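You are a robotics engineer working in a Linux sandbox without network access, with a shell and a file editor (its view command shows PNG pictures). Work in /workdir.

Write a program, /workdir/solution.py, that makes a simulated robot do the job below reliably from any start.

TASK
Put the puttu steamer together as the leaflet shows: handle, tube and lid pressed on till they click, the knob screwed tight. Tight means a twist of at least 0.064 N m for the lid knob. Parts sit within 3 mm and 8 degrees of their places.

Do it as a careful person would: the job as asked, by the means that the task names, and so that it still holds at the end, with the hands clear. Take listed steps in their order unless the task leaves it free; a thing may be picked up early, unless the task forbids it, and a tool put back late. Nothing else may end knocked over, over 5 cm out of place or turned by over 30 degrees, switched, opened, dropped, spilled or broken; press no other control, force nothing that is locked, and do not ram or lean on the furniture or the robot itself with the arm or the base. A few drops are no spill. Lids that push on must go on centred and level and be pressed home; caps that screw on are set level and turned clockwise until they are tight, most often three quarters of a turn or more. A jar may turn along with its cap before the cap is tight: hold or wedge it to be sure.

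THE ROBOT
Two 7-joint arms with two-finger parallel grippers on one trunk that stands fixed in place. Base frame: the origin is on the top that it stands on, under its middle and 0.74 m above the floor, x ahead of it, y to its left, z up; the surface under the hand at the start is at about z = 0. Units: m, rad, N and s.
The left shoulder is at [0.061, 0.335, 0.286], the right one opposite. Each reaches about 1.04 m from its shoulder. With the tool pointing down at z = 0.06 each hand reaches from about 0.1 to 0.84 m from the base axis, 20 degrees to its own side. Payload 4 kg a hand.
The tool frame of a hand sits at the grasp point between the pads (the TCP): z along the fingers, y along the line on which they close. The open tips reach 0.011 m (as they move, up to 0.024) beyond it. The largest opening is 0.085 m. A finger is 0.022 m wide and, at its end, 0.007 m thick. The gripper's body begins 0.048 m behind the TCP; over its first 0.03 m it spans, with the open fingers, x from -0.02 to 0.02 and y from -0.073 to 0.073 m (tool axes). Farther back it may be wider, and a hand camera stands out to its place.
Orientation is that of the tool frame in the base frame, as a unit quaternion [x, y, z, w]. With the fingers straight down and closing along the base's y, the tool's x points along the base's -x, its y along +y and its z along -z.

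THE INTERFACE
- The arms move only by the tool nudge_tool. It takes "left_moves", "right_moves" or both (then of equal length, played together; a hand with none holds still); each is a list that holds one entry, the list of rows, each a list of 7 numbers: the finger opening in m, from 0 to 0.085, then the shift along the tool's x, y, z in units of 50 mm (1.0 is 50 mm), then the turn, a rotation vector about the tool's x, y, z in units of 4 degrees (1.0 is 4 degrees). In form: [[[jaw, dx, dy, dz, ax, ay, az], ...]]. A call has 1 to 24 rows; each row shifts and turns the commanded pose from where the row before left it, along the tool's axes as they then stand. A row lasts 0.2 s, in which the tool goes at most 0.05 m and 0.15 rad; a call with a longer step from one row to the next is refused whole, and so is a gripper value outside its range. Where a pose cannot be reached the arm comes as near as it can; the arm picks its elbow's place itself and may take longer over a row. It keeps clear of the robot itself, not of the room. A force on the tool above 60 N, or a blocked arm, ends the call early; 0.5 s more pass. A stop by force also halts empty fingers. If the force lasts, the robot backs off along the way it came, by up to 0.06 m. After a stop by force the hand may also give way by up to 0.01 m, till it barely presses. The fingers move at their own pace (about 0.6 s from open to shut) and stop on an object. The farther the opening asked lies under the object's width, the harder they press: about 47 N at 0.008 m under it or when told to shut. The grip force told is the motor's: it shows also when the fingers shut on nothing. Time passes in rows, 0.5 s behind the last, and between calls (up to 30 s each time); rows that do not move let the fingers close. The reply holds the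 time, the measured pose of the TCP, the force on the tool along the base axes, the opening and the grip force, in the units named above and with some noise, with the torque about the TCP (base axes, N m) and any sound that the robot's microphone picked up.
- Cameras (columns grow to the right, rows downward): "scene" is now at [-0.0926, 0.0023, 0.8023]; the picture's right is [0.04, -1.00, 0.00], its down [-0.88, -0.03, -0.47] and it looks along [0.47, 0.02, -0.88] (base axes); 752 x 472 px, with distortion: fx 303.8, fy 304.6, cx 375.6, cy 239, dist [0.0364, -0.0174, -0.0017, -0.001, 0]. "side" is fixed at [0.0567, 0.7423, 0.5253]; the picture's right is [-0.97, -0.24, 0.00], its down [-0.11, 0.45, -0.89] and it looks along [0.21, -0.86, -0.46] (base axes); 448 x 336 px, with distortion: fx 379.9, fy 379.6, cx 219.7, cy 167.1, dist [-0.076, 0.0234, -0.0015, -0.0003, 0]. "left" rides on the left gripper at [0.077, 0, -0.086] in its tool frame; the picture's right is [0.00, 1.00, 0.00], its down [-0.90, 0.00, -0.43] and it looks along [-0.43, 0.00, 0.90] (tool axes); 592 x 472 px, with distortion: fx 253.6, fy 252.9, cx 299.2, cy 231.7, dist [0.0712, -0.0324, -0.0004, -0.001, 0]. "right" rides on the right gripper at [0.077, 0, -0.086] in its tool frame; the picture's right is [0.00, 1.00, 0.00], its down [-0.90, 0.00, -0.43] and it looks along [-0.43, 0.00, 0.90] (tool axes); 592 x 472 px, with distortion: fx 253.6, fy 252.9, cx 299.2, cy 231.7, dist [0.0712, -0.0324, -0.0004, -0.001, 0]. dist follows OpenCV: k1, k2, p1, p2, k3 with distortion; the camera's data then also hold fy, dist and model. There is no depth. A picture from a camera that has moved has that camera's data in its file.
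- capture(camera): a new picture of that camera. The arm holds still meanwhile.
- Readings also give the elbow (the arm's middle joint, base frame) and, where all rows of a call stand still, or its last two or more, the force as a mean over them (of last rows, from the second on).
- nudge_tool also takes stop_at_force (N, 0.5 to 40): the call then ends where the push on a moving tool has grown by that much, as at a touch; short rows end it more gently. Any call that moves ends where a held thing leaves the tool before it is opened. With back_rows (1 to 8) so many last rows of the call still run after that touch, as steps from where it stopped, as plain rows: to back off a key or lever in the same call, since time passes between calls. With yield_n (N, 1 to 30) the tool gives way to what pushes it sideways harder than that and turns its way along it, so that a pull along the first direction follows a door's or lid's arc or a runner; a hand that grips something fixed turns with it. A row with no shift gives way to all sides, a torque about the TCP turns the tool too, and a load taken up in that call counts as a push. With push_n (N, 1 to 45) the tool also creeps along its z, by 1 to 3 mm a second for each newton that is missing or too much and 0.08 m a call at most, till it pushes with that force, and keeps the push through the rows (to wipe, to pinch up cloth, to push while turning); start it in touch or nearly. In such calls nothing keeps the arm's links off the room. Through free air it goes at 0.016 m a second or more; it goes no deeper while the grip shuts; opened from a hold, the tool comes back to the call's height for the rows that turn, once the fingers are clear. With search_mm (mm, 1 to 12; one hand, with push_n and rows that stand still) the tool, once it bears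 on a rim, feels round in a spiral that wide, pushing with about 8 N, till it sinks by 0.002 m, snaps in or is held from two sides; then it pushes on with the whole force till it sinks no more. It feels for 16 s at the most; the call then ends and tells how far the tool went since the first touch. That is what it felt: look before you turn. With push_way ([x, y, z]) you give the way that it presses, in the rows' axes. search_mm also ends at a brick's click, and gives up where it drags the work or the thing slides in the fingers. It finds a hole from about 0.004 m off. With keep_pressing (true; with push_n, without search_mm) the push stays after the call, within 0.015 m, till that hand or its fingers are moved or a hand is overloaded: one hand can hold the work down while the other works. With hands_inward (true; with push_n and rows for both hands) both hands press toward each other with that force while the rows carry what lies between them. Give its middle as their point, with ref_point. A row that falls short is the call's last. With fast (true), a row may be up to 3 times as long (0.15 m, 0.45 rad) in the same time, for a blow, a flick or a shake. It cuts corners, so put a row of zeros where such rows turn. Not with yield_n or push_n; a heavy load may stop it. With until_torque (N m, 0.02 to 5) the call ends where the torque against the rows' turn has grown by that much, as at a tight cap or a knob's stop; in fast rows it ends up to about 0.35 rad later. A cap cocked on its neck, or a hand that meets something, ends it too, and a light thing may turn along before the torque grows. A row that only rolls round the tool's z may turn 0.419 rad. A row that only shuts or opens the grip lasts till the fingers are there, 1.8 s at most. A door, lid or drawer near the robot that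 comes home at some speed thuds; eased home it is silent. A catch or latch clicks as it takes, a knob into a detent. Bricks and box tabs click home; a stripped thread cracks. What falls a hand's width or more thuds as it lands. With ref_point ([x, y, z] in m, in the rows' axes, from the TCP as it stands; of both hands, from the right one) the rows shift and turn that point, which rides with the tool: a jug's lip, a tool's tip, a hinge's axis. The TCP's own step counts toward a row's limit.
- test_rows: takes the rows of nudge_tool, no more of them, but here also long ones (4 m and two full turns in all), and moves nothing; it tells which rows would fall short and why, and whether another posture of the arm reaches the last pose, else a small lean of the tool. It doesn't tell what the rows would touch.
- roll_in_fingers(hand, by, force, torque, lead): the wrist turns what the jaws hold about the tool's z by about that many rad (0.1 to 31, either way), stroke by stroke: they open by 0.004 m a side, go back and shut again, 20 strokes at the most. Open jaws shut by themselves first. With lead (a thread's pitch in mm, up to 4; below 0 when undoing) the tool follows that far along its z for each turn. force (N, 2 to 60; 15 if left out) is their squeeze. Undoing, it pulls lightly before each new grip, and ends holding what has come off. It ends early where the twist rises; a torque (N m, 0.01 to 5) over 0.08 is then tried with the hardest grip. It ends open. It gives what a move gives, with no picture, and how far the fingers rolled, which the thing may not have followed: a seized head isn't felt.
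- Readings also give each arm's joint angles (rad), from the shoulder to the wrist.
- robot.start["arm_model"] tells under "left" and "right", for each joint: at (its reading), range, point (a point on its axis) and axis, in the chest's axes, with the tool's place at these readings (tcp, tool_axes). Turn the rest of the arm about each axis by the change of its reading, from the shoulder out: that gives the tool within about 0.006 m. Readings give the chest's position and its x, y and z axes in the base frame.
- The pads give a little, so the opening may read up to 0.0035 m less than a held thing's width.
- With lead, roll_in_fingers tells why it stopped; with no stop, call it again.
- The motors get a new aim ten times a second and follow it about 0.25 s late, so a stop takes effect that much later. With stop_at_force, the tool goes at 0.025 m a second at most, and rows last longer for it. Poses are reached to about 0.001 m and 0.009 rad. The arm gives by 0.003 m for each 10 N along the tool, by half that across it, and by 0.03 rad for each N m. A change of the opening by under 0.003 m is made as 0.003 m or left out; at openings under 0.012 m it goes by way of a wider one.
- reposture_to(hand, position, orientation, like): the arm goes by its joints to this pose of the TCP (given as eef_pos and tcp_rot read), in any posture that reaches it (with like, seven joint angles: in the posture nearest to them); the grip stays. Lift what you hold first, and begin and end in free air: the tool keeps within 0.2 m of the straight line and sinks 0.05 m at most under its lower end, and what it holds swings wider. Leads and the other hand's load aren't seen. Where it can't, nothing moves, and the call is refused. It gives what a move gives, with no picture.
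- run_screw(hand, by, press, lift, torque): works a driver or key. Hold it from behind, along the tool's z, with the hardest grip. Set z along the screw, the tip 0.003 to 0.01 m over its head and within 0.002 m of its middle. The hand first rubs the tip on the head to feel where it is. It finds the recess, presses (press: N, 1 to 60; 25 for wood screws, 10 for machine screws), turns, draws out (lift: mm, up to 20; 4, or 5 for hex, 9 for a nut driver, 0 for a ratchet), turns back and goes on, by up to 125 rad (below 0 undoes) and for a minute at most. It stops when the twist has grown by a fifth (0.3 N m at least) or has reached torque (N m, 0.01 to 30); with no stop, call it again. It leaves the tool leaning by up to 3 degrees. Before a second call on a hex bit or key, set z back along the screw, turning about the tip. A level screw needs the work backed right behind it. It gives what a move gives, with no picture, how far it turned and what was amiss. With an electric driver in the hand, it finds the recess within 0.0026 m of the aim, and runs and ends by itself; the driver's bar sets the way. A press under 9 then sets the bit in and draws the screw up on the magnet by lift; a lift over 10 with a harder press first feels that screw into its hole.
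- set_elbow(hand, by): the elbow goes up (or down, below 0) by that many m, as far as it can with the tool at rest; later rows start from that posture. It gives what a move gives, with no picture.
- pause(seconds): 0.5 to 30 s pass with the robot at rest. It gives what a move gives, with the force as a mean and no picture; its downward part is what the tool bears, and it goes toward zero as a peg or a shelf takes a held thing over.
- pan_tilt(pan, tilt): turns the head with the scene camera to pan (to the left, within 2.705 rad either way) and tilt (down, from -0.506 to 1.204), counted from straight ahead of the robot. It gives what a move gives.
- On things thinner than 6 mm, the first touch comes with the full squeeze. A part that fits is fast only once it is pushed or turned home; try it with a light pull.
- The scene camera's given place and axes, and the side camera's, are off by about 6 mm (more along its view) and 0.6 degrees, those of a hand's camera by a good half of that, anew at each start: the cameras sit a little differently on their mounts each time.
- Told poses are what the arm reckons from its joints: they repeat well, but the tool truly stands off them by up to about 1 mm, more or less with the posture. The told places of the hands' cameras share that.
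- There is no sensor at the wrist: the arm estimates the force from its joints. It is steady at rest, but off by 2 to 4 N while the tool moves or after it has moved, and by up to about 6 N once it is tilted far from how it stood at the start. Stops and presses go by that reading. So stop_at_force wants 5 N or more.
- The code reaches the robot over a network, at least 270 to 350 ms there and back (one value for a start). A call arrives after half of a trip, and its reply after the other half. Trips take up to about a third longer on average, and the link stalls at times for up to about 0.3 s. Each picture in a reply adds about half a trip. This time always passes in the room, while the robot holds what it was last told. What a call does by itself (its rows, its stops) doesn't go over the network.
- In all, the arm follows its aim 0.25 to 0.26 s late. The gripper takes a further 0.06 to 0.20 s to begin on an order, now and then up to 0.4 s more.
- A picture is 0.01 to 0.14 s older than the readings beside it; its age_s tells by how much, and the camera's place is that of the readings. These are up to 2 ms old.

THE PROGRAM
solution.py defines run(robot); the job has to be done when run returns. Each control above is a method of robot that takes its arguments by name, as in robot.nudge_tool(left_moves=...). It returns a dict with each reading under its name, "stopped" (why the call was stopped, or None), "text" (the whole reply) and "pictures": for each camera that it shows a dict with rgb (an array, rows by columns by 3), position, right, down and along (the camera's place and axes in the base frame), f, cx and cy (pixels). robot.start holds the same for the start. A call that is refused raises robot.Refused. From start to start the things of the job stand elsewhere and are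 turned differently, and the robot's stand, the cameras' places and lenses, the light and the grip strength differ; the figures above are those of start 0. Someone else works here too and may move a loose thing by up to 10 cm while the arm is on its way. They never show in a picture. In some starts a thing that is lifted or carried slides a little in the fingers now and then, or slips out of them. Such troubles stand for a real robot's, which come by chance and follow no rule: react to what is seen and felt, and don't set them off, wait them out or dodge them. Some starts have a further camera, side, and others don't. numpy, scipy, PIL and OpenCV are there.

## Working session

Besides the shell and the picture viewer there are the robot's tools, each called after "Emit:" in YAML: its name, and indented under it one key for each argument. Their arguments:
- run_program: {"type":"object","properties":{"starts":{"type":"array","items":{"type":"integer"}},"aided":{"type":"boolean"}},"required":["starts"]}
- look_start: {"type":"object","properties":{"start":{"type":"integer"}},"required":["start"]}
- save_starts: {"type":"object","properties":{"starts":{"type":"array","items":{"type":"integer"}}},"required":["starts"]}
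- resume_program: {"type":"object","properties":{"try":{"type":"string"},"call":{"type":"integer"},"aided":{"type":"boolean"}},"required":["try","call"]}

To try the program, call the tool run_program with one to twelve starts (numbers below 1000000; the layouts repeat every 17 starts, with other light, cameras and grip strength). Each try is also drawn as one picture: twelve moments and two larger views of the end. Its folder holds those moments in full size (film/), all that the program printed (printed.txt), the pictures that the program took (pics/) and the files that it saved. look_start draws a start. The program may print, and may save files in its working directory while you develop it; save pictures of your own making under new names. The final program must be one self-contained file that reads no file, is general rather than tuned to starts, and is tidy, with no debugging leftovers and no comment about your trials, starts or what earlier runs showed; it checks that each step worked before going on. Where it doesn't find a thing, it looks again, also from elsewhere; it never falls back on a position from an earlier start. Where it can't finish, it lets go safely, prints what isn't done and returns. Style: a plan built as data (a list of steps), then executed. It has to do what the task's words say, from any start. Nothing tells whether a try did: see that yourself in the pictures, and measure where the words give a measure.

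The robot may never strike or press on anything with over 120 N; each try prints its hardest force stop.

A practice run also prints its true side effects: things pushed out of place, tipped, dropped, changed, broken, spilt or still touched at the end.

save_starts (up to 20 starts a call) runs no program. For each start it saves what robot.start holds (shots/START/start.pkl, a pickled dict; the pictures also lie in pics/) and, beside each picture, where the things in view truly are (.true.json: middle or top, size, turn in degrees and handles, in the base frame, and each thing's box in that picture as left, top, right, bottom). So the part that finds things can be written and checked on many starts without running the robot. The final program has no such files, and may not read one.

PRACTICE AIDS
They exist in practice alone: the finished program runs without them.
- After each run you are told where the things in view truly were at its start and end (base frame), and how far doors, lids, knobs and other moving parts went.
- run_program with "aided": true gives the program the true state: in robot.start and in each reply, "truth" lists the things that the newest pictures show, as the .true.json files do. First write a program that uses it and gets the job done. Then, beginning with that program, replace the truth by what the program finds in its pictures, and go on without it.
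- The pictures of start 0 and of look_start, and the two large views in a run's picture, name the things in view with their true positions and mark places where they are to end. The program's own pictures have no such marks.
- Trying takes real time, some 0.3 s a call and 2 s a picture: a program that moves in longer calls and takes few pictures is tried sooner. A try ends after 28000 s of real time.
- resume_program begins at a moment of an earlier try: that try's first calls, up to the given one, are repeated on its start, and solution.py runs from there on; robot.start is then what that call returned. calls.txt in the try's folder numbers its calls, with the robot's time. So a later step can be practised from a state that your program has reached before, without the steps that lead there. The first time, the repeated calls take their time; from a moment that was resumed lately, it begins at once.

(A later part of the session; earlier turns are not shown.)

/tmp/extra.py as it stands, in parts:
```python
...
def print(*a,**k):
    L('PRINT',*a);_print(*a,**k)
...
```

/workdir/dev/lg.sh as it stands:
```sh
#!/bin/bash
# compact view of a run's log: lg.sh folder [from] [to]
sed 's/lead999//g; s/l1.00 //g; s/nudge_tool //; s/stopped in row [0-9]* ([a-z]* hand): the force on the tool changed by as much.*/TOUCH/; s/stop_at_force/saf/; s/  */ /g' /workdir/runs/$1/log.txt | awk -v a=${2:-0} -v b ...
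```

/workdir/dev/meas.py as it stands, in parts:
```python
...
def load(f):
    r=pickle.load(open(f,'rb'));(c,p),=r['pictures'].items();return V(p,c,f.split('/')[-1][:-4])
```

Emit:
run_program:
  starts: [34,4]
  aided: true

```text
start 34: the program ran to its end; ended at 1327 s after 775 calls; force stops 0; side effects: none; picture: runs/031_start34/film.png
truly, at the start (base frame, m): puttu pot middle [0.234, -0.038, 0.056], turned -108.0 degrees; gasket ring middle [0.334, 0.18, 0.015], turned 72.0 degrees; steam disc middle [0.249, 0.257, 0.023], turned -41.0 degrees; wooden grip sleeve middle [0.435, -0.218, 0.039], turned 47.0 degrees; puttu tube middle [0.453, 0.073, 0.028], turned -77.0 degrees; tube lid middle [0.373, -0.331, 0.021], turned 37.0 degrees; lid knob middle [0.293, -0.267, 0.021], turned -111.0 degrees; pot handle middle [0.21, -0.313, 0.021], turned -178.0 degrees; puttu steamer leaflet middle [0.609, -0.179, 0.133], turned -85.0 degrees; parts board middle [0.338, 0.238, 0.005], turned -93.0 degrees; parts board middle [0.324, -0.257, 0.005], turned -89.0 degrees
truly, at the end (base frame, m): puttu pot middle [0.236, -0.036, 0.056], turned -108.0 degrees; gasket ring middle [0.24, -0.026, 0.093], turned 43.0 degrees; steam disc middle [0.24, -0.026, 0.118], turned -60.0 degrees; wooden grip sleeve middle [0.24, -0.025, 0.169], turned 100.0 degrees; puttu tube middle [0.24, -0.025, 0.167], turned -137.0 degrees; tube lid middle [0.24, -0.025, 0.238], turned 88.0 degrees; lid knob middle [0.24, -0.025, 0.251], turned -94.0 degrees; pot handle middle [0.2, -0.148, 0.069], turned -108.0 degrees
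The steamer is put together.

start 4: the program ran to its end; ended at 1781 s after 982 calls; force stops 0; side effects: none; picture: runs/031_start4/film.png
truly, at the start (base frame, m): puttu pot middle [0.289, -0.09, 0.056], turned -151.0 degrees; gasket ring middle [0.23, 0.119, 0.015], turned -48.0 degrees; steam disc middle [0.234, 0.273, 0.02], turned 31.0 degrees; wooden grip sleeve middle [0.441, -0.269, 0.039], turned -128.0 degrees; puttu tube middle [0.32, 0.086, 0.035], turned -117.0 degrees; tube lid middle [0.321, -0.402, 0.02], turned -93.0 degrees; lid knob middle [0.284, -0.276, 0.021], turned -51.0 degrees; pot handle middle [0.194, -0.392, 0.02], turned -33.0 degrees; puttu steamer leaflet middle [0.615, -0.201, 0.133], turned -93.0 degrees; parts board middle [0.324, -0.313, 0.005], turned -87.0 degrees; parts board middle [0.325, 0.18, 0.005], turned -90.0 degrees
truly, at the end (base frame, m): puttu pot middle [0.244, -0.068, 0.056], turned -118.0 degrees; gasket ring middle [0.249, -0.058, 0.093], turned -65.0 degrees; steam disc middle [0.249, -0.058, 0.118], turned 51.0 degrees; wooden grip sleeve middle [0.248, -0.058, 0.169], turned -83.0 degrees; puttu tube middle [0.249, -0.058, 0.167], turned 24.0 degrees; tube lid middle [0.249, -0.058, 0.238], turned 7.0 degrees; lid knob middle [0.249, -0.058, 0.251], turned -41.0 degrees; pot handle middle [0.189, -0.172, 0.069], turned -118.0 degrees
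set the handle on its tab: the handle left the fingers
set the handle on its tab: the handle left the fingers
set the handle on its tab: no hand can get at the handle
lay the steam disc on the neck: no camera can get a view
slide the sleeve onto the tube: the sleeve left the fingers
The steamer is put together.
```

```bash
cd /workdir; for d in 031_start34 031_start4; do echo $d; grep -A900 "knob experiment" runs/$d/log.txt | grep -E "EXP|TROUB" | sed 's/  */ /g' | cut -c1-220; done;  grep -A900 "knob experiment" runs/031_start34/log.txt | grep push_n | sed 's/  */ /g' | cut -c1-330 | sed -n '1,2p;9,11p'
```

```text
031_start34
461 839 EXP start knob -91 lid 94 tube -137 0.255 [0.02, 1.55, -0.0, 1.38, 2.62]
479 871 EXP 0 False 1.70 1.7 ff17.8 [0.06, 0.06, 0.06] [0.16, 0.16, 0.16] [0.16, 0.16, 0.16] [0.17, 0.16, 0.17] knob 149 lid 94 tube -137 0.254 [0.87, 1.7, -0.25, 1.25, 0.98]
497 899 EXP 1 True 0.89 2.6 ff18.1 [-0.1, -0.1, -0.1] [-0.01, -0.02, -0.01] [-0.01, -0.01, -0.01] [-0.02, -0.02, -0.02] knob 83 lid 94 tube -137 0.254 [1.17, 1.7, -0.38, 1.3, -0.1]
517 930 EXP 2 True 1.64 4.2 ff17.8 [-0.09, -0.1, -0.1] [0.08, 0.08, 0.08] [0.08, 0.08, 0.08] [0.07, 0.08, 0.08] knob -36 lid 94 tube -137 0.254 [0.9, 1.7, -0.26, 1.25, 0.53]
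536 960 EXP 3 False 1.89 6.1 ff18.6 [0.01, 0.0, 0.01] [0.07, 0.08, 0.08] [0.08, 0.08, 0.08] [0.17, 0.18, 0.18] knob -170 lid 94 tube -137 0.254 [0.87, 1.7, -0.25, 1.25, 0.94]
555 989 EXP 4 False 1.96 8.1 ff17.8 [0.01, 0.01, 0.01] [-0.08, -0.08, -0.08] [-0.07, -0.07, -0.06] [0.08, 0.07, 0.07] knob 53 lid 94 tube -137 0.253 [0.78, 1.7, -0.22, 1.24, 0.96]
574 1019 EXP 5 False 1.94 10.0 ff18.4 [0.1, 0.1, 0.1] [-0.08, -0.08, -0.08] [-0.08, -0.08, -0.08] [-0.15, -0.16, -0.16] knob -83 lid 94 tube -137 0.253 [0.78, 1.7, -0.22, 1.23, 0.97]
592 1048 EXP 6 False 1.94 12.0 ff18.1 [0.04, 0.04, 0.04] [0.02, 0.02, 0.02] [0.02, 0.02, 0.02] [0.02, 0.02, 0.02] knob 141 lid 94 tube -137 0.253 [0.78, 1.7, -0.22, 1.24, 0.97]
612 1079 EXP 7 True 1.32 13.3 ff17.8 [-0.09, -0.1, -0.09] [0.07, 0.07, 0.07] [0.07, 0.07, 0.07] [0.06, 0.06, 0.06] knob 46 lid 94 tube -137 0.252 [0.99, 1.71, -0.3, 1.25, 0.34]
631 1109 EXP 8 False 2.04 15.3 ff18.4 [0.08, 0.07, 0.07] [0.15, 0.15, 0.14] [0.09, 0.09, 0.1] [0.01, 0.01, 0.01] knob -95 lid 94 tube -137 0.252 [0.73, 1.7, -0.21, 1.24, 0.98]
649 1134 EXP 9 True 0.21 15.5 ff18.7 [-0.17, -0.16, -0.17] [-0.05, -0.06, -0.05] [-0.06, -0.06, -0.06] [-0.07, -0.06, -0.06] knob -112 lid 94 tube -137 0.252 [1.48, 1.7, -0.56, 1.41, -0.71]
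668 1163 EXP 10 False 2.13 17.7 ff18.3 [0.09, 0.09, 0.09] [0.05, 0.04, 0.05] [0.1, 0.02, 0.05] [0.05, 0.05, 0.05] knob 96 lid 94 tube -137 0.252 [0.83, 1.7, -0.24, 1.24, 0.88]
687 1194 EXP 11 False 1.92 19.6 ff18.4 [-0.03, -0.02, -0.01] [0.0, 0.0, 0.0] [-0.01, -0.01, -0.02] [0.03, 0.03, 0.03] knob -39 lid 94 tube -137 0.251 [0.82, 1.7, -0.23, 1.24, 0.96]
705 1222 EXP 12 True 0.18 19.8 ff18.5 [-0.05, -0.05, -0.05] [-0.02, -0.02, -0.02] [-0.02, -0.02, -0.02] [-0.01, -0.01, -0.01] knob -52 lid 94 tube -137 0.251 [1.49, 1.7, -0.58, 1.42, -0.78]
723 1246 EXP 13 True 0.55 20.3 ff40.7 [0.13, 0.14, 0.13] [-0.01, -0.02, -0.02] [-0.02, -0.02, -0.01] [0.06, 0.06, 0.06] knob -89 lid 92 tube -137 0.251 [1.44, 1.7, -0.54, 1.4, -0.72]
741 1270 EXP 14 True 0.07 20.4 ff40.5 [0.03, 0.03, 0.02] [-0.04, -0.03, -0.04] [-0.03, -0.03, -0.02] [0.04, 0.04, 0.03] knob -91 lid 89 tube -137 0.251 [1.58, 1.7, -0.65, 1.48, -1.2]
759 1293 EXP 15 True 0.06 20.4 ff40.9 [-0.2, -0.21, -0.21] [-0.2, -0.2, -0.2] [-0.2, -0.2, -0.2] [-0.18, -0.18, -0.18] knob -94 lid 88 tube -137 0.251 [1.61, 1.7, -0.66, 1.49, -1.3]
031_start4
658 1280 EXP start knob -37 lid 13 tube 27 0.255 [-0.09, 1.44, 0.03, 1.4, 2.46]
678 1314 EXP 0 False 1.83 1.8 ff20.0 [0.28, 0.28, 0.26] [0.19, 0.2, 0.2] [0.18, 0.18, 0.17] [0.17, 0.15, 0.16] knob -164 lid 13 tube 26 0.254 [0.69, 1.59, -0.24, 1.28, 1.05]
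698 1346 EXP 1 False 1.94 3.8 ff19.7 [0.17, 0.18, 0.17] [0.16, 0.18, 0.15] [0.23, 0.25, 0.23] [0.14, 0.15, 0.16] knob 61 lid 13 tube 26 0.254 [0.78, 1.6, -0.28, 1.28, 0.99]
717 1376 EXP 2 False 2.01 5.8 ff19.6 [0.17, 0.17, 0.18] [0.13, 0.17, 0.15] [0.15, 0.16, 0.12] [0.16, 0.16, 0.15] knob -76 lid 12 tube 26 0.254 [0.72, 1.59, -0.25, 1.27, 0.99]
736 1409 EXP 3 True 2.04 7.8 ff20.5 [0.11, 0.12, 0.12] [0.26, 0.28, 0.28] [0.28, 0.28, 0.27] [0.27, 0.28, 0.28] knob 146 lid 12 tube 26 0.253 [0.64, 1.59, -0.22, 1.26, 0.99]
755 1436 EXP 4 True 0.27 8.1 ff20.0 [0.11, 0.14, 0.12] [0.35, 0.34, 0.33] [0.32, 0.31, 0.3] [0.33, 0.32, 0.33] knob 126 lid 12 tube 25 0.253 [1.26, 1.6, -0.52, 1.39, -0.76]
773 1459 EXP 5 True 0.17 8.3 ff19.8 [0.08, 0.09, 0.08] [0.17, 0.16, 0.17] [0.18, 0.16, 0.16] [0.17, 0.18, 0.17] knob 113 lid 12 tube 25 0.253 [1.36, 1.6, -0.58, 1.43, -1.12]
792 1487 EXP 6 False 2.28 10.6 ff19.9 [0.22, 0.21, 0.21] [0.09, 0.08, 0.08] [0.08, 0.09, 0.09] [0.09, 0.1, 0.1] knob -43 lid 12 tube 25 0.253 [0.64, 1.6, -0.22, 1.26, 0.96]
811 1518 EXP 7 False 2.05 12.6 ff20.1 [0.15, 0.15, 0.15] [0.25, 0.25, 0.26] [0.26, 0.25, 0.25] [0.23, 0.22, 0.25] knob 178 lid 12 tube 25 0.253 [0.62, 1.59, -0.21, 1.26, 1.02]
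831 1548 EXP 8 False 1.98 14.6 ff19.7 [0.23, 0.23, 0.24] [0.36, 0.25, 0.26] [0.26, 0.15, 0.22] [0.21, 0.22, 0.23] knob 43 lid 12 tube 25 0.252 [0.7, 1.59, -0.24, 1.27, 1.0]
852 1581 EXP 9 False 2.00 16.6 ff20.1 [0.22, 0.22, 0.22] [0.19, 0.19, 0.18] [0.23, 0.18, 0.28] [0.26, 0.26, 0.26] knob -95 lid 12 tube 25 0.252 [0.7, 1.6, -0.24, 1.26, 1.0]
871 1611 EXP 10 False 2.01 18.6 ff19.4 [0.32, 0.3, 0.3] [0.24, 0.18, 0.18] [0.17, 0.18, 0.18] [0.14, 0.14, 0.15] knob 127 lid 12 tube 25 0.252 [0.68, 1.59, -0.23, 1.27, 1.01]
890 1638 EXP 11 True 0.42 19.0 ff19.6 [0.09, 0.08, 0.08] [0.24, 0.23, 0.24] [0.24, 0.24, 0.23] [0.23, 0.23, 0.23] knob 97 lid 12 tube 25 0.252 [1.33, 1.6, -0.56, 1.42, -0.54]
909 1668 EXP 12 False 0.57 19.6 ff20.3 [0.13, 0.12, 0.16] [0.15, 0.13, 0.13] [0.13, 0.12, 0.14] [0.14, 0.16, 0.16] knob 57 lid 12 tube 25 0.252 [1.38, 1.61, -0.6, 1.43, -0.65]
928 1695 EXP 13 True 1.02 20.6 ff42.2 [0.06, 0.07, 0.07] [0.06, 0.06, 0.07] [0.07, 0.08, 0.08] [0.11, 0.12, 0.09] knob -16 lid 12 tube 25 0.251 [1.22, 1.6, -0.48, 1.38, -0.24]
946 1719 EXP 14 True 0.36 21.0 ff42.1 [0.26, 0.26, 0.25] [0.1, 0.11, 0.1] [0.1, 0.1, 0.1] [0.17, 0.16, 0.18] knob -41 lid 9 tube 24 0.251 [1.41, 1.6, -0.61, 1.45, -0.82]
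964 1742 EXP 15 True 0.04 21.0 ff42.0 [0.15, 0.15, 0.14] [0.21, 0.21, 0.21] [0.21, 0.22, 0.2] [0.25, 0.24, 0.24] knob -41 lid 7 tube 24 0.251 [1.57, 1.6, -0.72, 1.55, -1.24]
468 857 > nudge_tool left {'push_n': 8} z 274.4 F [0.6 1.6 6.2] w 25.6 {}
486 885 > nudge_tool left {'push_n': 8} z 275.5 F [0.4 2.1 1.5] w 25.9 {'stopped': 'stopped in row 12 (left hand): the torque grew by the amount asked; the commanded pose is now the measured one', 'stopped in row 12 (left hand)': 'the torque grew by the amount asked; the commanded pose is now the measured one'}
619 1094 > nudge_tool left {'push_n': 8} z 275.0 F [1.1 2.4 6. ] w 25.6 {}
638 1120 > nudge_tool left {'push_n': 8} z 274.5 F [1.1 1.7 1.8] w 25.6 {'stopped': 'stopped in row 4 (left hand): the torque grew by the amount asked; the commanded pose is now the measured one', 'stopped in row 4 (left hand)': 'the torque grew by the amount asked; the commanded pose is now the measured one'}
656 1148 > nudge_tool left {'push_n': 8} z 274.4 F [1.1 4.5 7.2] w 25.6 {}
```

View /workdir/runs/031_start4/film.png

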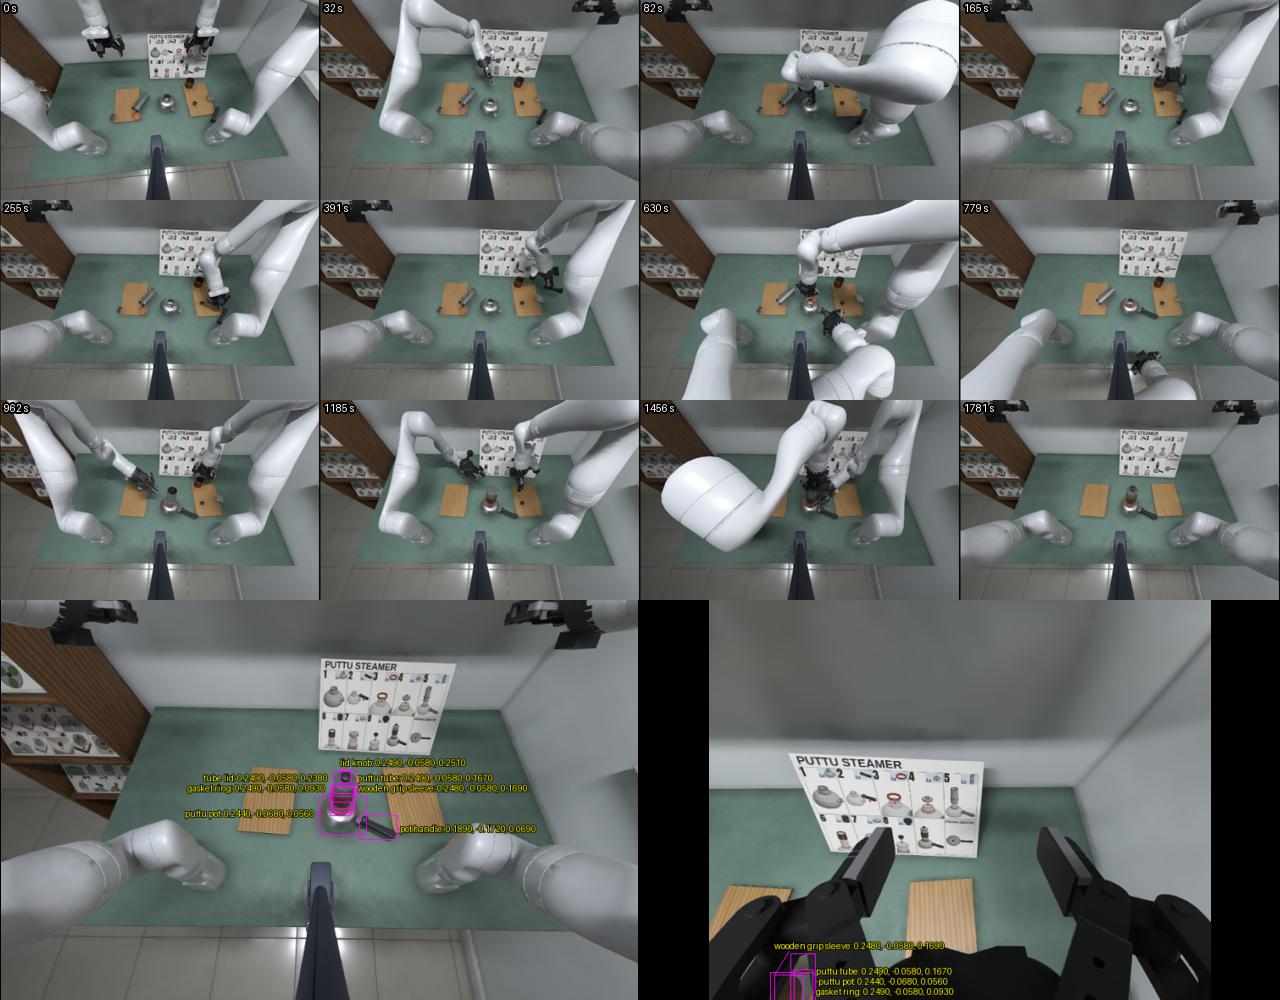

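```bash
cd /workdir; W=170 dev/lg.sh 031_start4 52 470 | grep -vE '^\S* \S* (\. |examine|gauge|inspect|= True)' | sed 's/stopped in row.*left the tool.*/LEFT/' | cut -c1-150 | head -120
```

```text
 56 137 confirm #20 pot cpu53
 56 137 . pot s0.45 w0.45 ev216 @[236.6 -63.7 56.4] e[-0.6 0.5] yaw+0.5 1
 58 141 > right {'saf': 9} z 116.5 F [1.2 0.6 0.4] w 70.0 {}
 59 143 held right w45.6/46.0 lean25 tilt25 off [-0.2 -0.1 -0.4]
 62 148 locate pot cpu53
 65 151 meas #21 pot 1 -> pot s0.54 w0.54 ev332 lead500 @[241.5 -68.3 56.4] e[-0.8 -0.2] yaw+0.5
 68 158 meas #22 pot 2 -> pot s0.50 w0.46 l0.55 ev555 @[241.6 -68.5 56. ] e[-0.5 -0.5] yaw+0.4
 68 158 turn 0
 68 158 ===== set the handle on its tab cpu59
 68 158 locate handle cpu59
 73 171 meas #23 handle 1 -> handle s0.45 w0.45 l0.38 ev102 lead6 @[ 194.5 -388.3 15.9] e[ 0.5 3.7 -4.1] tilt 6.4/10.0
 77 181 meas #24 handle 2 -> handle s0.47 w0.42 l0.51 ev239 lead72 @[ 193.9 -391.9 19.2] e[-0.1 0.1 -0.8] tilt 9.7/10.0
 77 181 meas #25 knob 2 -> knob s0.59 w0.59 l0.45 ev41 lead11 @[ 285.9 -270.7 18.5] e[ 1.9 5.3 -2.5] tilt 1.8/0.0
 82 191 confirm #27 handle cpu64
 82 191 . handle s0.46 w0.39 ev357 @[ 194. -392. 19.7] e[-0. -0. -0.3] tilt 9.6/10.0 3
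 84 196 > right {'saf': 9} z 38.2 F [ 1.2 -1.4 0.3] w 44.0 {}
 85 197 held right w24.0/22.0 lean45 tilt37 off [ 0.2 -0.3 0.4]
 86 199 > right {} z 66.5 F [-0.9 -0.1 -3.1] w 0.0 {'stopped': 'LEFT
 86 199 PRINT set the handle on its tab: the handle left the fingers
 86 199 recover cpu64
 87 200 locate pot cpu64
 90 204 meas #28 pot 1 -> pot s0.49 w0.49 l0.42 ev228 lead77 @[241.8 -67.9 56.1] e[-0.2 0.1] yaw+0.3
 94 212 meas #29 pot 2 -> pot s0.50 w0.49 ev476 @[241.7 -68.3 56.1] e[-0.4 -0.3] yaw+0.4
 94 212 locate handle cpu69
 94 212 inspect handle cpu69
101 227 = False 
101 227 meas #31 handle 2 -> handle s0.34 w0.30 l0.14 ev10 lead1 @[240.7 -76.5 16.1] e[ 43.7 318.5 -3.9] tilt 158.2/10.0
106 241 find #32 handle 1 -> handle s0.43 w0.43 l0.28 ev22 @[ 198.4 -392.6 25.6] e[1.4 2.4 5.6] tilt 87.2/10.0
110 249 meas #33 handle 1 -> handle s0.48 w0.48 l0.49 ev127 lead40 @[ 192.8 -394.8 16. ] e[-4.2 0.2 -4. ] tilt 9.9/10.0
113 255 meas #34 handle 2 -> handle s0.44 w0.41 ev178 lead53 @[ 195.6 -395.2 18.9] e[-1.4 -0.2 -1.1] tilt 11.5/10.0
113 255 meas #35 lid 2 -> lid s0.59 w0.59 l0.67 ev153 lead63 @[ 321. -401.9 20.8] e[0. 0.1 0.8] tilt 20.6/20.0
120 272 confirm #37 handle cpu79
122 276 > right {'saf': 9} z 38.4 F [-0.2 -1.2 -0.9] w 44.4 {}
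123 277 held right w24.0/22.0 lean45 tilt37 off [0.4 0.3 0.3]
125 280 > right {} z 128.7 F [ 0.3 -0.8 -3.4] w 0.0 {'stopped': 'LEFT
125 280 PRINT set the handle on its tab: the handle left the fingers
125 280 recover cpu79
125 280 locate pot cpu79
128 285 meas #38 pot 1 -> pot s0.55 w0.55 ev265 lead412 @[243.5 -69.1 56.2] e[-1.1 -0.2] yaw+13.5
131 291 meas #39 pot 2 -> pot s0.49 w0.45 l0.55 ev446 @[241.3 -68.3 56. ] e[-0.8 -0.3] yaw+0.1
131 291 locate handle cpu84
137 303 = False 
137 303 meas #41 handle 2 -> None
141 310 find #42 handle 1 -> handle s0.41 w0.41 l0.43 ev24 @[ 204.9 -391. 15. ] e[-2.1 3. -6. ] tilt 95.4/0.0
145 318 meas #43 handle 1 -> handle s0.49 w0.49 l0.41 ev138 lead9 @[ 203. -393.6 11.5] e[-4. 0.4 -9.5] tilt 175.4/0.0
148 324 meas #44 handle 2 -> handle s0.43 w0.41 l0.47 ev164 lead24 @[ 205.8 -396.5 17.4] e[-1.2 -2.5 -3.6] tilt 4.0/0.0
148 324 meas #45 lid 2 -> lid s0.58 w0.58 ev159 lead150 @[ 321. -401.8 20.7] e[-0. 0.2 0.7] tilt 20.7/20.0
148 324 meas #46 knob 2 -> knob s0.42 w0.38 l0.62 ev41 lead33 @[ 283.4 -275.6 21.4] e[-0.6 0.4 0.4] tilt 1.0/0.0
148 324 !! TROUBLE no hand can get at the handle
148 324 PRINT set the handle on its tab: no hand can get at the handle
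148 324 recover cpu92
150 334 locate pot cpu92
153 339 meas #48 pot 1 -> pot s0.53 w0.53 ev245 lead341 @[241.3 -68.2 56.2] e[-0.8 -0.2] yaw+0.4
156 345 meas #49 pot 2 -> pot s0.49 w0.46 l0.57 ev447 lead98 @[241.4 -68.3 56. ] e[-0.7 -0.3] yaw+0.4
156 345 locate handle cpu97
160 355 meas #50 handle 1 -> handle s0.46 w0.46 l0.40 ev97 lead27 @[ 200.5 -398.8 13.3] e[-6.5 -4.8 -7.7] tilt 3.5/0.0
163 362 meas #51 handle 2 -> handle s0.42 w0.40 l0.49 ev155 lead59 @[ 207.2 -393.8 23.2] e[0.2 0.2 2.2] tilt 2.5/0.0
163 362 meas #52 lid 2 -> lid s0.58 w0.49 l0.67 ev174 lead125 @[ 321.2 -401.8 18.9] e[ 0.2 0.2 -1.1] tilt 23.8/20.0
163 362 meas #53 knob 2 -> knob s0.49 w0.42 l0.63 ev55 lead42 @[ 284. -275.9 22.1] e[-0. 0.1 1.1] tilt 2.4/0.0
170 378 confirm #55 handle cpu103
172 383 > right {'saf': 9} z 39.1 F [ 1. -0.8 -0.9] w 44.4 {}
173 384 held right w23.6/22.0 lean45 tilt42 off [ 0.1 0.1 -0. ]
175 388 hand_over right cpu103
190 415 > left {'saf': 9} z 136.9 F [-1.6 0.1 0.5] w 46.4 {}
191 416 held left w26.0/26.0 lean0 tilt20 off [ 0.3 0.4 -0. ]
204 445 engage left cpu106
210 454 > left {'saf': 5} z 102.1 F [1.9 1.8 1.2] w 26.0 {}
214 458 > left {'saf': 8} z 96.1 F [0. 2.5 1.1] w 26.0 {}
215 460 > left {'saf': 6} z 93.5 F [0. 2.1 0.7] w 26.0 {}
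220 464 ===== press the handle on till it clicks cpu108
229 485 confirm #62 pot cpu108
231 489 > right {'saf': 9} z 111.0 F [ 2.5 -0.5 -1.1] w 70.0 {}
232 491 held right w45.6/46.0 lean55 tilt55 off [-0.3 -0.1 0.2]
233 492 > right {'push_n': 40} z 109.3 F [ 1.9 -4.6 36.8] w 45.6 {}
241 509 confirm #63 pot cpu109
243 516 > left {'saf': 6} z 105.2 F [0.9 1.4 0.3] w 0.0 {'stopped': "TOUCH
244 517 > left {'push_n': 12} z 105.0 F [-0.4 2.9 11.8] w 0.0 {}
245 519 > left {'push_n': 20} z 104.8 F [-1.3 6.1 21.5] w 0.0 {}
246 521 > left {'push_n': 28} z 104.0 F [-1.3 9.8 28.4] w 0.0 {'heard': 'snap'}
264 554 ===== set the gasket on the neck cpu109
264 554 locate ring cpu109
268 561 meas #65 ring 1 -> ring s0.76 w0.76 ev217 @[229.6 118.8 14. ] e[-0.4 -0.2 -1. ] tilt 3.4/0.0
272 569 meas #66 ring 2 -> ring s0.71 w0.70 l0.52 ev329 @[230.1 118.9 13.5] e[ 0.1 -0.1 -1.5] tilt 1.0/0.0
272 569 meas #67 sleeve 2 -> sleeve s0.59 w0.59 l0.57 ev52 lead13 @[ 444.4 -291.9 21.4] e[ 3.4 -22.9 -17.6] tilt 89.8/0.0
272 569 meas #68 tube 2 -> tube s0.48 w0.38 ev246 lead160 @[320.5 85.2 34.5] e[ 0.5 -0.8 -0.5] tilt 97.8/98.0
272 569 meas #69 disc 2 -> disc s0.49 w0.46 l0.14 ev42 lead36 @[234.1 272.9 20.7] e[ 0.1 -0.1 0.7] tilt 31.6/30.0
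272 569 meas #70 disc 2 -> disc s0.31 w0.31 l0.13 ev1 lead1 @[234.5 272.7 19.9] e[ 0.5 -0.3 -0.1] tilt 39.8/30.0
283 595 confirm #72 ring cpu115
285 599 > right {'saf': 9} z 35.8 F [ 0.6 -0.4 -0.7] w 25.2 {}
286 601 held right w8.0/7.0 lean0 tilt1 off [-0.2 0.3 0.3]
300 633 engage right cpu119
306 641 > right {'saf': 5} z 136.5 F [-0.3 -0.6 2.6] w 8.0 {}
314 648 ===== push the gasket down onto its ledge cpu120
319 654 confirm #77 pot cpu120
321 662 > right {'saf': 28} z 118.1 F [1.3 1. 3.7] w 48.8 {'stopped': "TOUCH
329 674 ===== lay the steam disc on the neck cpu121
329 674 locate disc cpu121
336 698 meas #79 disc 1 -> disc s0.53 w0.53 l0.60 ev83 lead36 @[234.4 273.5 24.2] e[0.4 0.5 4.2] tilt 31.6/30.0
343 722 meas #80 disc 2 -> disc s0.45 w0.42 l0.53 ev117 lead79 @[233.6 272.9 20.8] e[-0.4 -0.1 0.8] tilt 30.8/30.0
343 722 meas #81 lid 2 -> lid s0.25 w0.20 l0.30 ev-32 lead30 @[236.6 261.8 6.4] e[-84.4 663.8 -13.6] tilt 7.0/20.0
343 722 meas #82 knob 2 -> knob s0.31 w0.30 l0.32 ev3 lead13 @[234.1 263.2 24.1] e[-49.9 539.2 3.1] tilt 85.5/0.0
351 740 confirm #84 disc cpu142
353 744 > right {'saf': 9} z 44.1 F [-0.5 0.5 0.8] w 32.0 {}
354 745 held right w12.0/12.0 lean20 tilt12 off [-0.6 -0.4 -0.3]
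360 757 PRINT lay the steam disc on the neck: no camera can get a view
360 757 recover cpu154
360 757 locate pot cpu154
363 776 REFUSED reposture_to it found no way there; nothing moved
365 779 REFUSED reposture_to it found no way there; nothing moved
366 779 REFUSED reposture_to it found no way there; nothing moved
368 782 REFUSED reposture_to it found no way there; nothing moved
376 802 meas #85 pot 1 -> pot s0.57 w0.57 l0.31 ev236 @[ 221.8 -111.7 56. ] e[ 0.5 -0.9] yaw-0.7
379 808 meas #86 pot 2 -> pot s0.54 w0.52 ev485 lead480 @[ 221.5 -111.8 56. ] e[ 0.1 -0.8] yaw-0.5
389 831 engage right cpu159
395 839 > right {'saf': 5} z 143.7 F [ 0.5 -0.6 -0.4] w 12.0 {}
399 844 > right {'saf': 6} z 142.2 F [ 0.3 -0.5 -0.3] w 12.0 {'stopped': "TOUCH
404 848 ===== set the tube over the neck cpu160
404 848 locate tube cpu160
407 854 meas #91 tube 1 -> tube s0.54 w0.54 l0.48 ev203 lead188 @[330.9 100. 35.5] e[-0.1 -1. -0.5] tilt 94.0/94.0
412 864 meas #92 tube 2 -> tube s0.53 w0.53 l0.53 ev396 lead219 @[330.9 100.1 35.9] e[-0.1 -0.9 -0.1] tilt 94.0/94.0
```

```bash
cd /workdir; for d in runs/028_* runs/029_* runs/030_* runs/031_*; do echo $d $(ls $d/pics/*.png | wc -l) pics $(stat -c %y $d/log.txt | cut -c12-19) $(stat -c %y $d/film.png | cut -c12-19) $(ls -tr $d/pics/*.png | head -1 | xargs stat -c %y | cut -c12-19) $(ls -t $d/pics/*.png | head -1 | xargs stat -c %y | cut -c12-19); done; head -5 runs/031_start4/calls.txt | cut -c1-200; python - <<'E'
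import pickle,collections
for d in ('031_start34','030_start1'):
    R=pickle.load(open(f'/workdir/runs/{d}/spy.pkl','rb'))['replies'];t=0;c=collections.Counter();n=collections.Counter()
    for k,name,a,x in R:
        if name=='nudge_tool':
            rows=(a.get('left_moves') or a.get('right_moves'))[0]
            name+='/'+('push' if 'push_n' in a else 'feel' if 'stop_at_force' in a else 'grip' if max(abs(v) for r in rows for v in r[1:])<1e-6 else 'move')
        c[name]+=x['time_s']-t;n[name]+=1;t=x['time_s']
    print(d,[(k,n[k],round(v)) for k,v in c.most_common()])
E
```

```text
runs/028_start0 122 pics 06:39:30 00:00:00 00:00:00 00:00:00
runs/028_start2 121 pics 06:32:59 00:00:00 00:00:00 00:00:00
runs/029_start1 116 pics 07:05:25 00:00:00 00:00:00 00:00:00
runs/029_start2 47 pics 06:54:17 00:00:00 00:00:00 00:00:00
runs/030_start1 146 pics 08:03:53 00:00:00 00:00:00 00:00:00
runs/030_start17 139 pics 08:07:54 00:00:00 00:00:00 00:00:00
runs/031_start34 122 pics 09:50:26 00:00:00 00:00:00 00:00:00
runs/031_start4 164 pics 10:00:08 00:00:00 00:00:00 00:00:00
1 1.3 s pan_tilt
2 2.6 s pause
3 3.0 s capture
4 8.7 s pause
5 9.0 s captureTraceback (most recent call last):
  File "<stdin>", line 8, in <module>
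KeyError: 'time_s'
```

```bash
cd /workdir; for d in runs/024_* runs/025_*; do echo $d $(ls -tr $d/*.pkl | head -1 | xargs stat -c %y | cut -c12-19) $(ls -t $d/*.pkl | head -1 | xargs stat -c %y | cut -c12-19) $(tail -1 $d/calls.txt); done; python - <<'E'
import pickle,collections
for d in ('031_start34','030_start1'):
    R=pickle.load(open(f'/workdir/runs/{d}/spy.pkl','rb'))['replies'];t=0;c=collections.Counter();n=collections.Counter()
    for k,name,a,x in R:
        if k>(460 if '34' in d else 509): break
        if name=='nudge_tool':
            rows=(a.get('left_moves') or a.get('right_moves'))[0]
            name+='/'+('push' if 'push_n' in a else 'feel' if 'stop_at_force' in a else 'grip' if max(abs(v) for r in rows for v in r[1:])<1e-6 else 'move')
        u=x.get('time_s',t);c[name]+=u-t;n[name]+=1;t=u
    print(d,[(k,n[k],round(v)) for k,v in c.most_common()])
E
```

```text
runs/024_start0 02:17:45 02:20:59 105 230.5 s reposture_to
runs/024_start1 02:17:44 02:22:39 110 275.4 s reposture_to
runs/024_start2 02:17:45 02:21:19 104 242.5 s reposture_to
runs/024_start3 02:17:30 02:21:41 103 264.3 s reposture_to
runs/024_start4 02:17:54 02:21:48 108 251.4 s reposture_to
runs/024_start5 02:17:29 02:21:47 112 268.5 s reposture_to
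runs/024_start6 02:17:31 02:21:13 107 228.8 s reposture_to
runs/024_start7 02:17:30 02:20:18 93 198.8 s reposture_to
runs/024_start8 02:17:41 02:21:07 100 212.9 s capture
runs/025_start13 48 323.9 s capture
runs/025_start23 48 320.8 s capture
runs/025_start5 48 322.0 s capture
runs/025_start6 48 321.2 s capture
031_start34 [('reposture_to', 146, 443), ('pause', 76, 108), ('nudge_tool/move', 58, 105), ('nudge_tool/grip', 41, 92), ('nudge_tool/feel', 27, 73), ('nudge_tool/push', 10, 17), ('pan_tilt', 1, 1), ('capture', 99, 0)]
030_start1 [('reposture_to', 160, 488), ('nudge_tool/move', 69, 123), ('pause', 81, 114), ('nudge_tool/grip', 43, 98), ('nudge_tool/feel', 29, 77), ('nudge_tool/push', 12, 20), ('pan_tilt', 1, 1), ('capture', 107, 0)]ls: cannot access 'runs/025_start13/*.pkl': No such file or directory
stat: missing operand
Try 'stat --help' for more information.
ls: cannot access 'runs/025_start13/*.pkl': No such file or directory
stat: missing operand
Try 'stat --help' for more information.
ls: cannot access 'runs/025_start23/*.pkl': No such file or directory
stat: missing operand
Try 'stat --help' for more information.
ls: cannot access 'runs/025_start23/*.pkl': No such file or directory
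stat: missing operand
Try 'stat --help' for more information.
ls: cannot access 'runs/025_start5/*.pkl': No such file or directory
stat: missing operand
Try 'stat --help' for more information.
ls: cannot access 'runs/025_start5/*.pkl': No such file or directory
stat: missing operand
Try 'stat --help' for more information.
ls: cannot access 'runs/025_start6/*.pkl': No such file or directory
stat: missing operand
Try 'stat --help' for more information.
ls: cannot access 'runs/025_start6/*.pkl': No such file or directory
stat: missing operand
Try 'stat --help' for more information.
```

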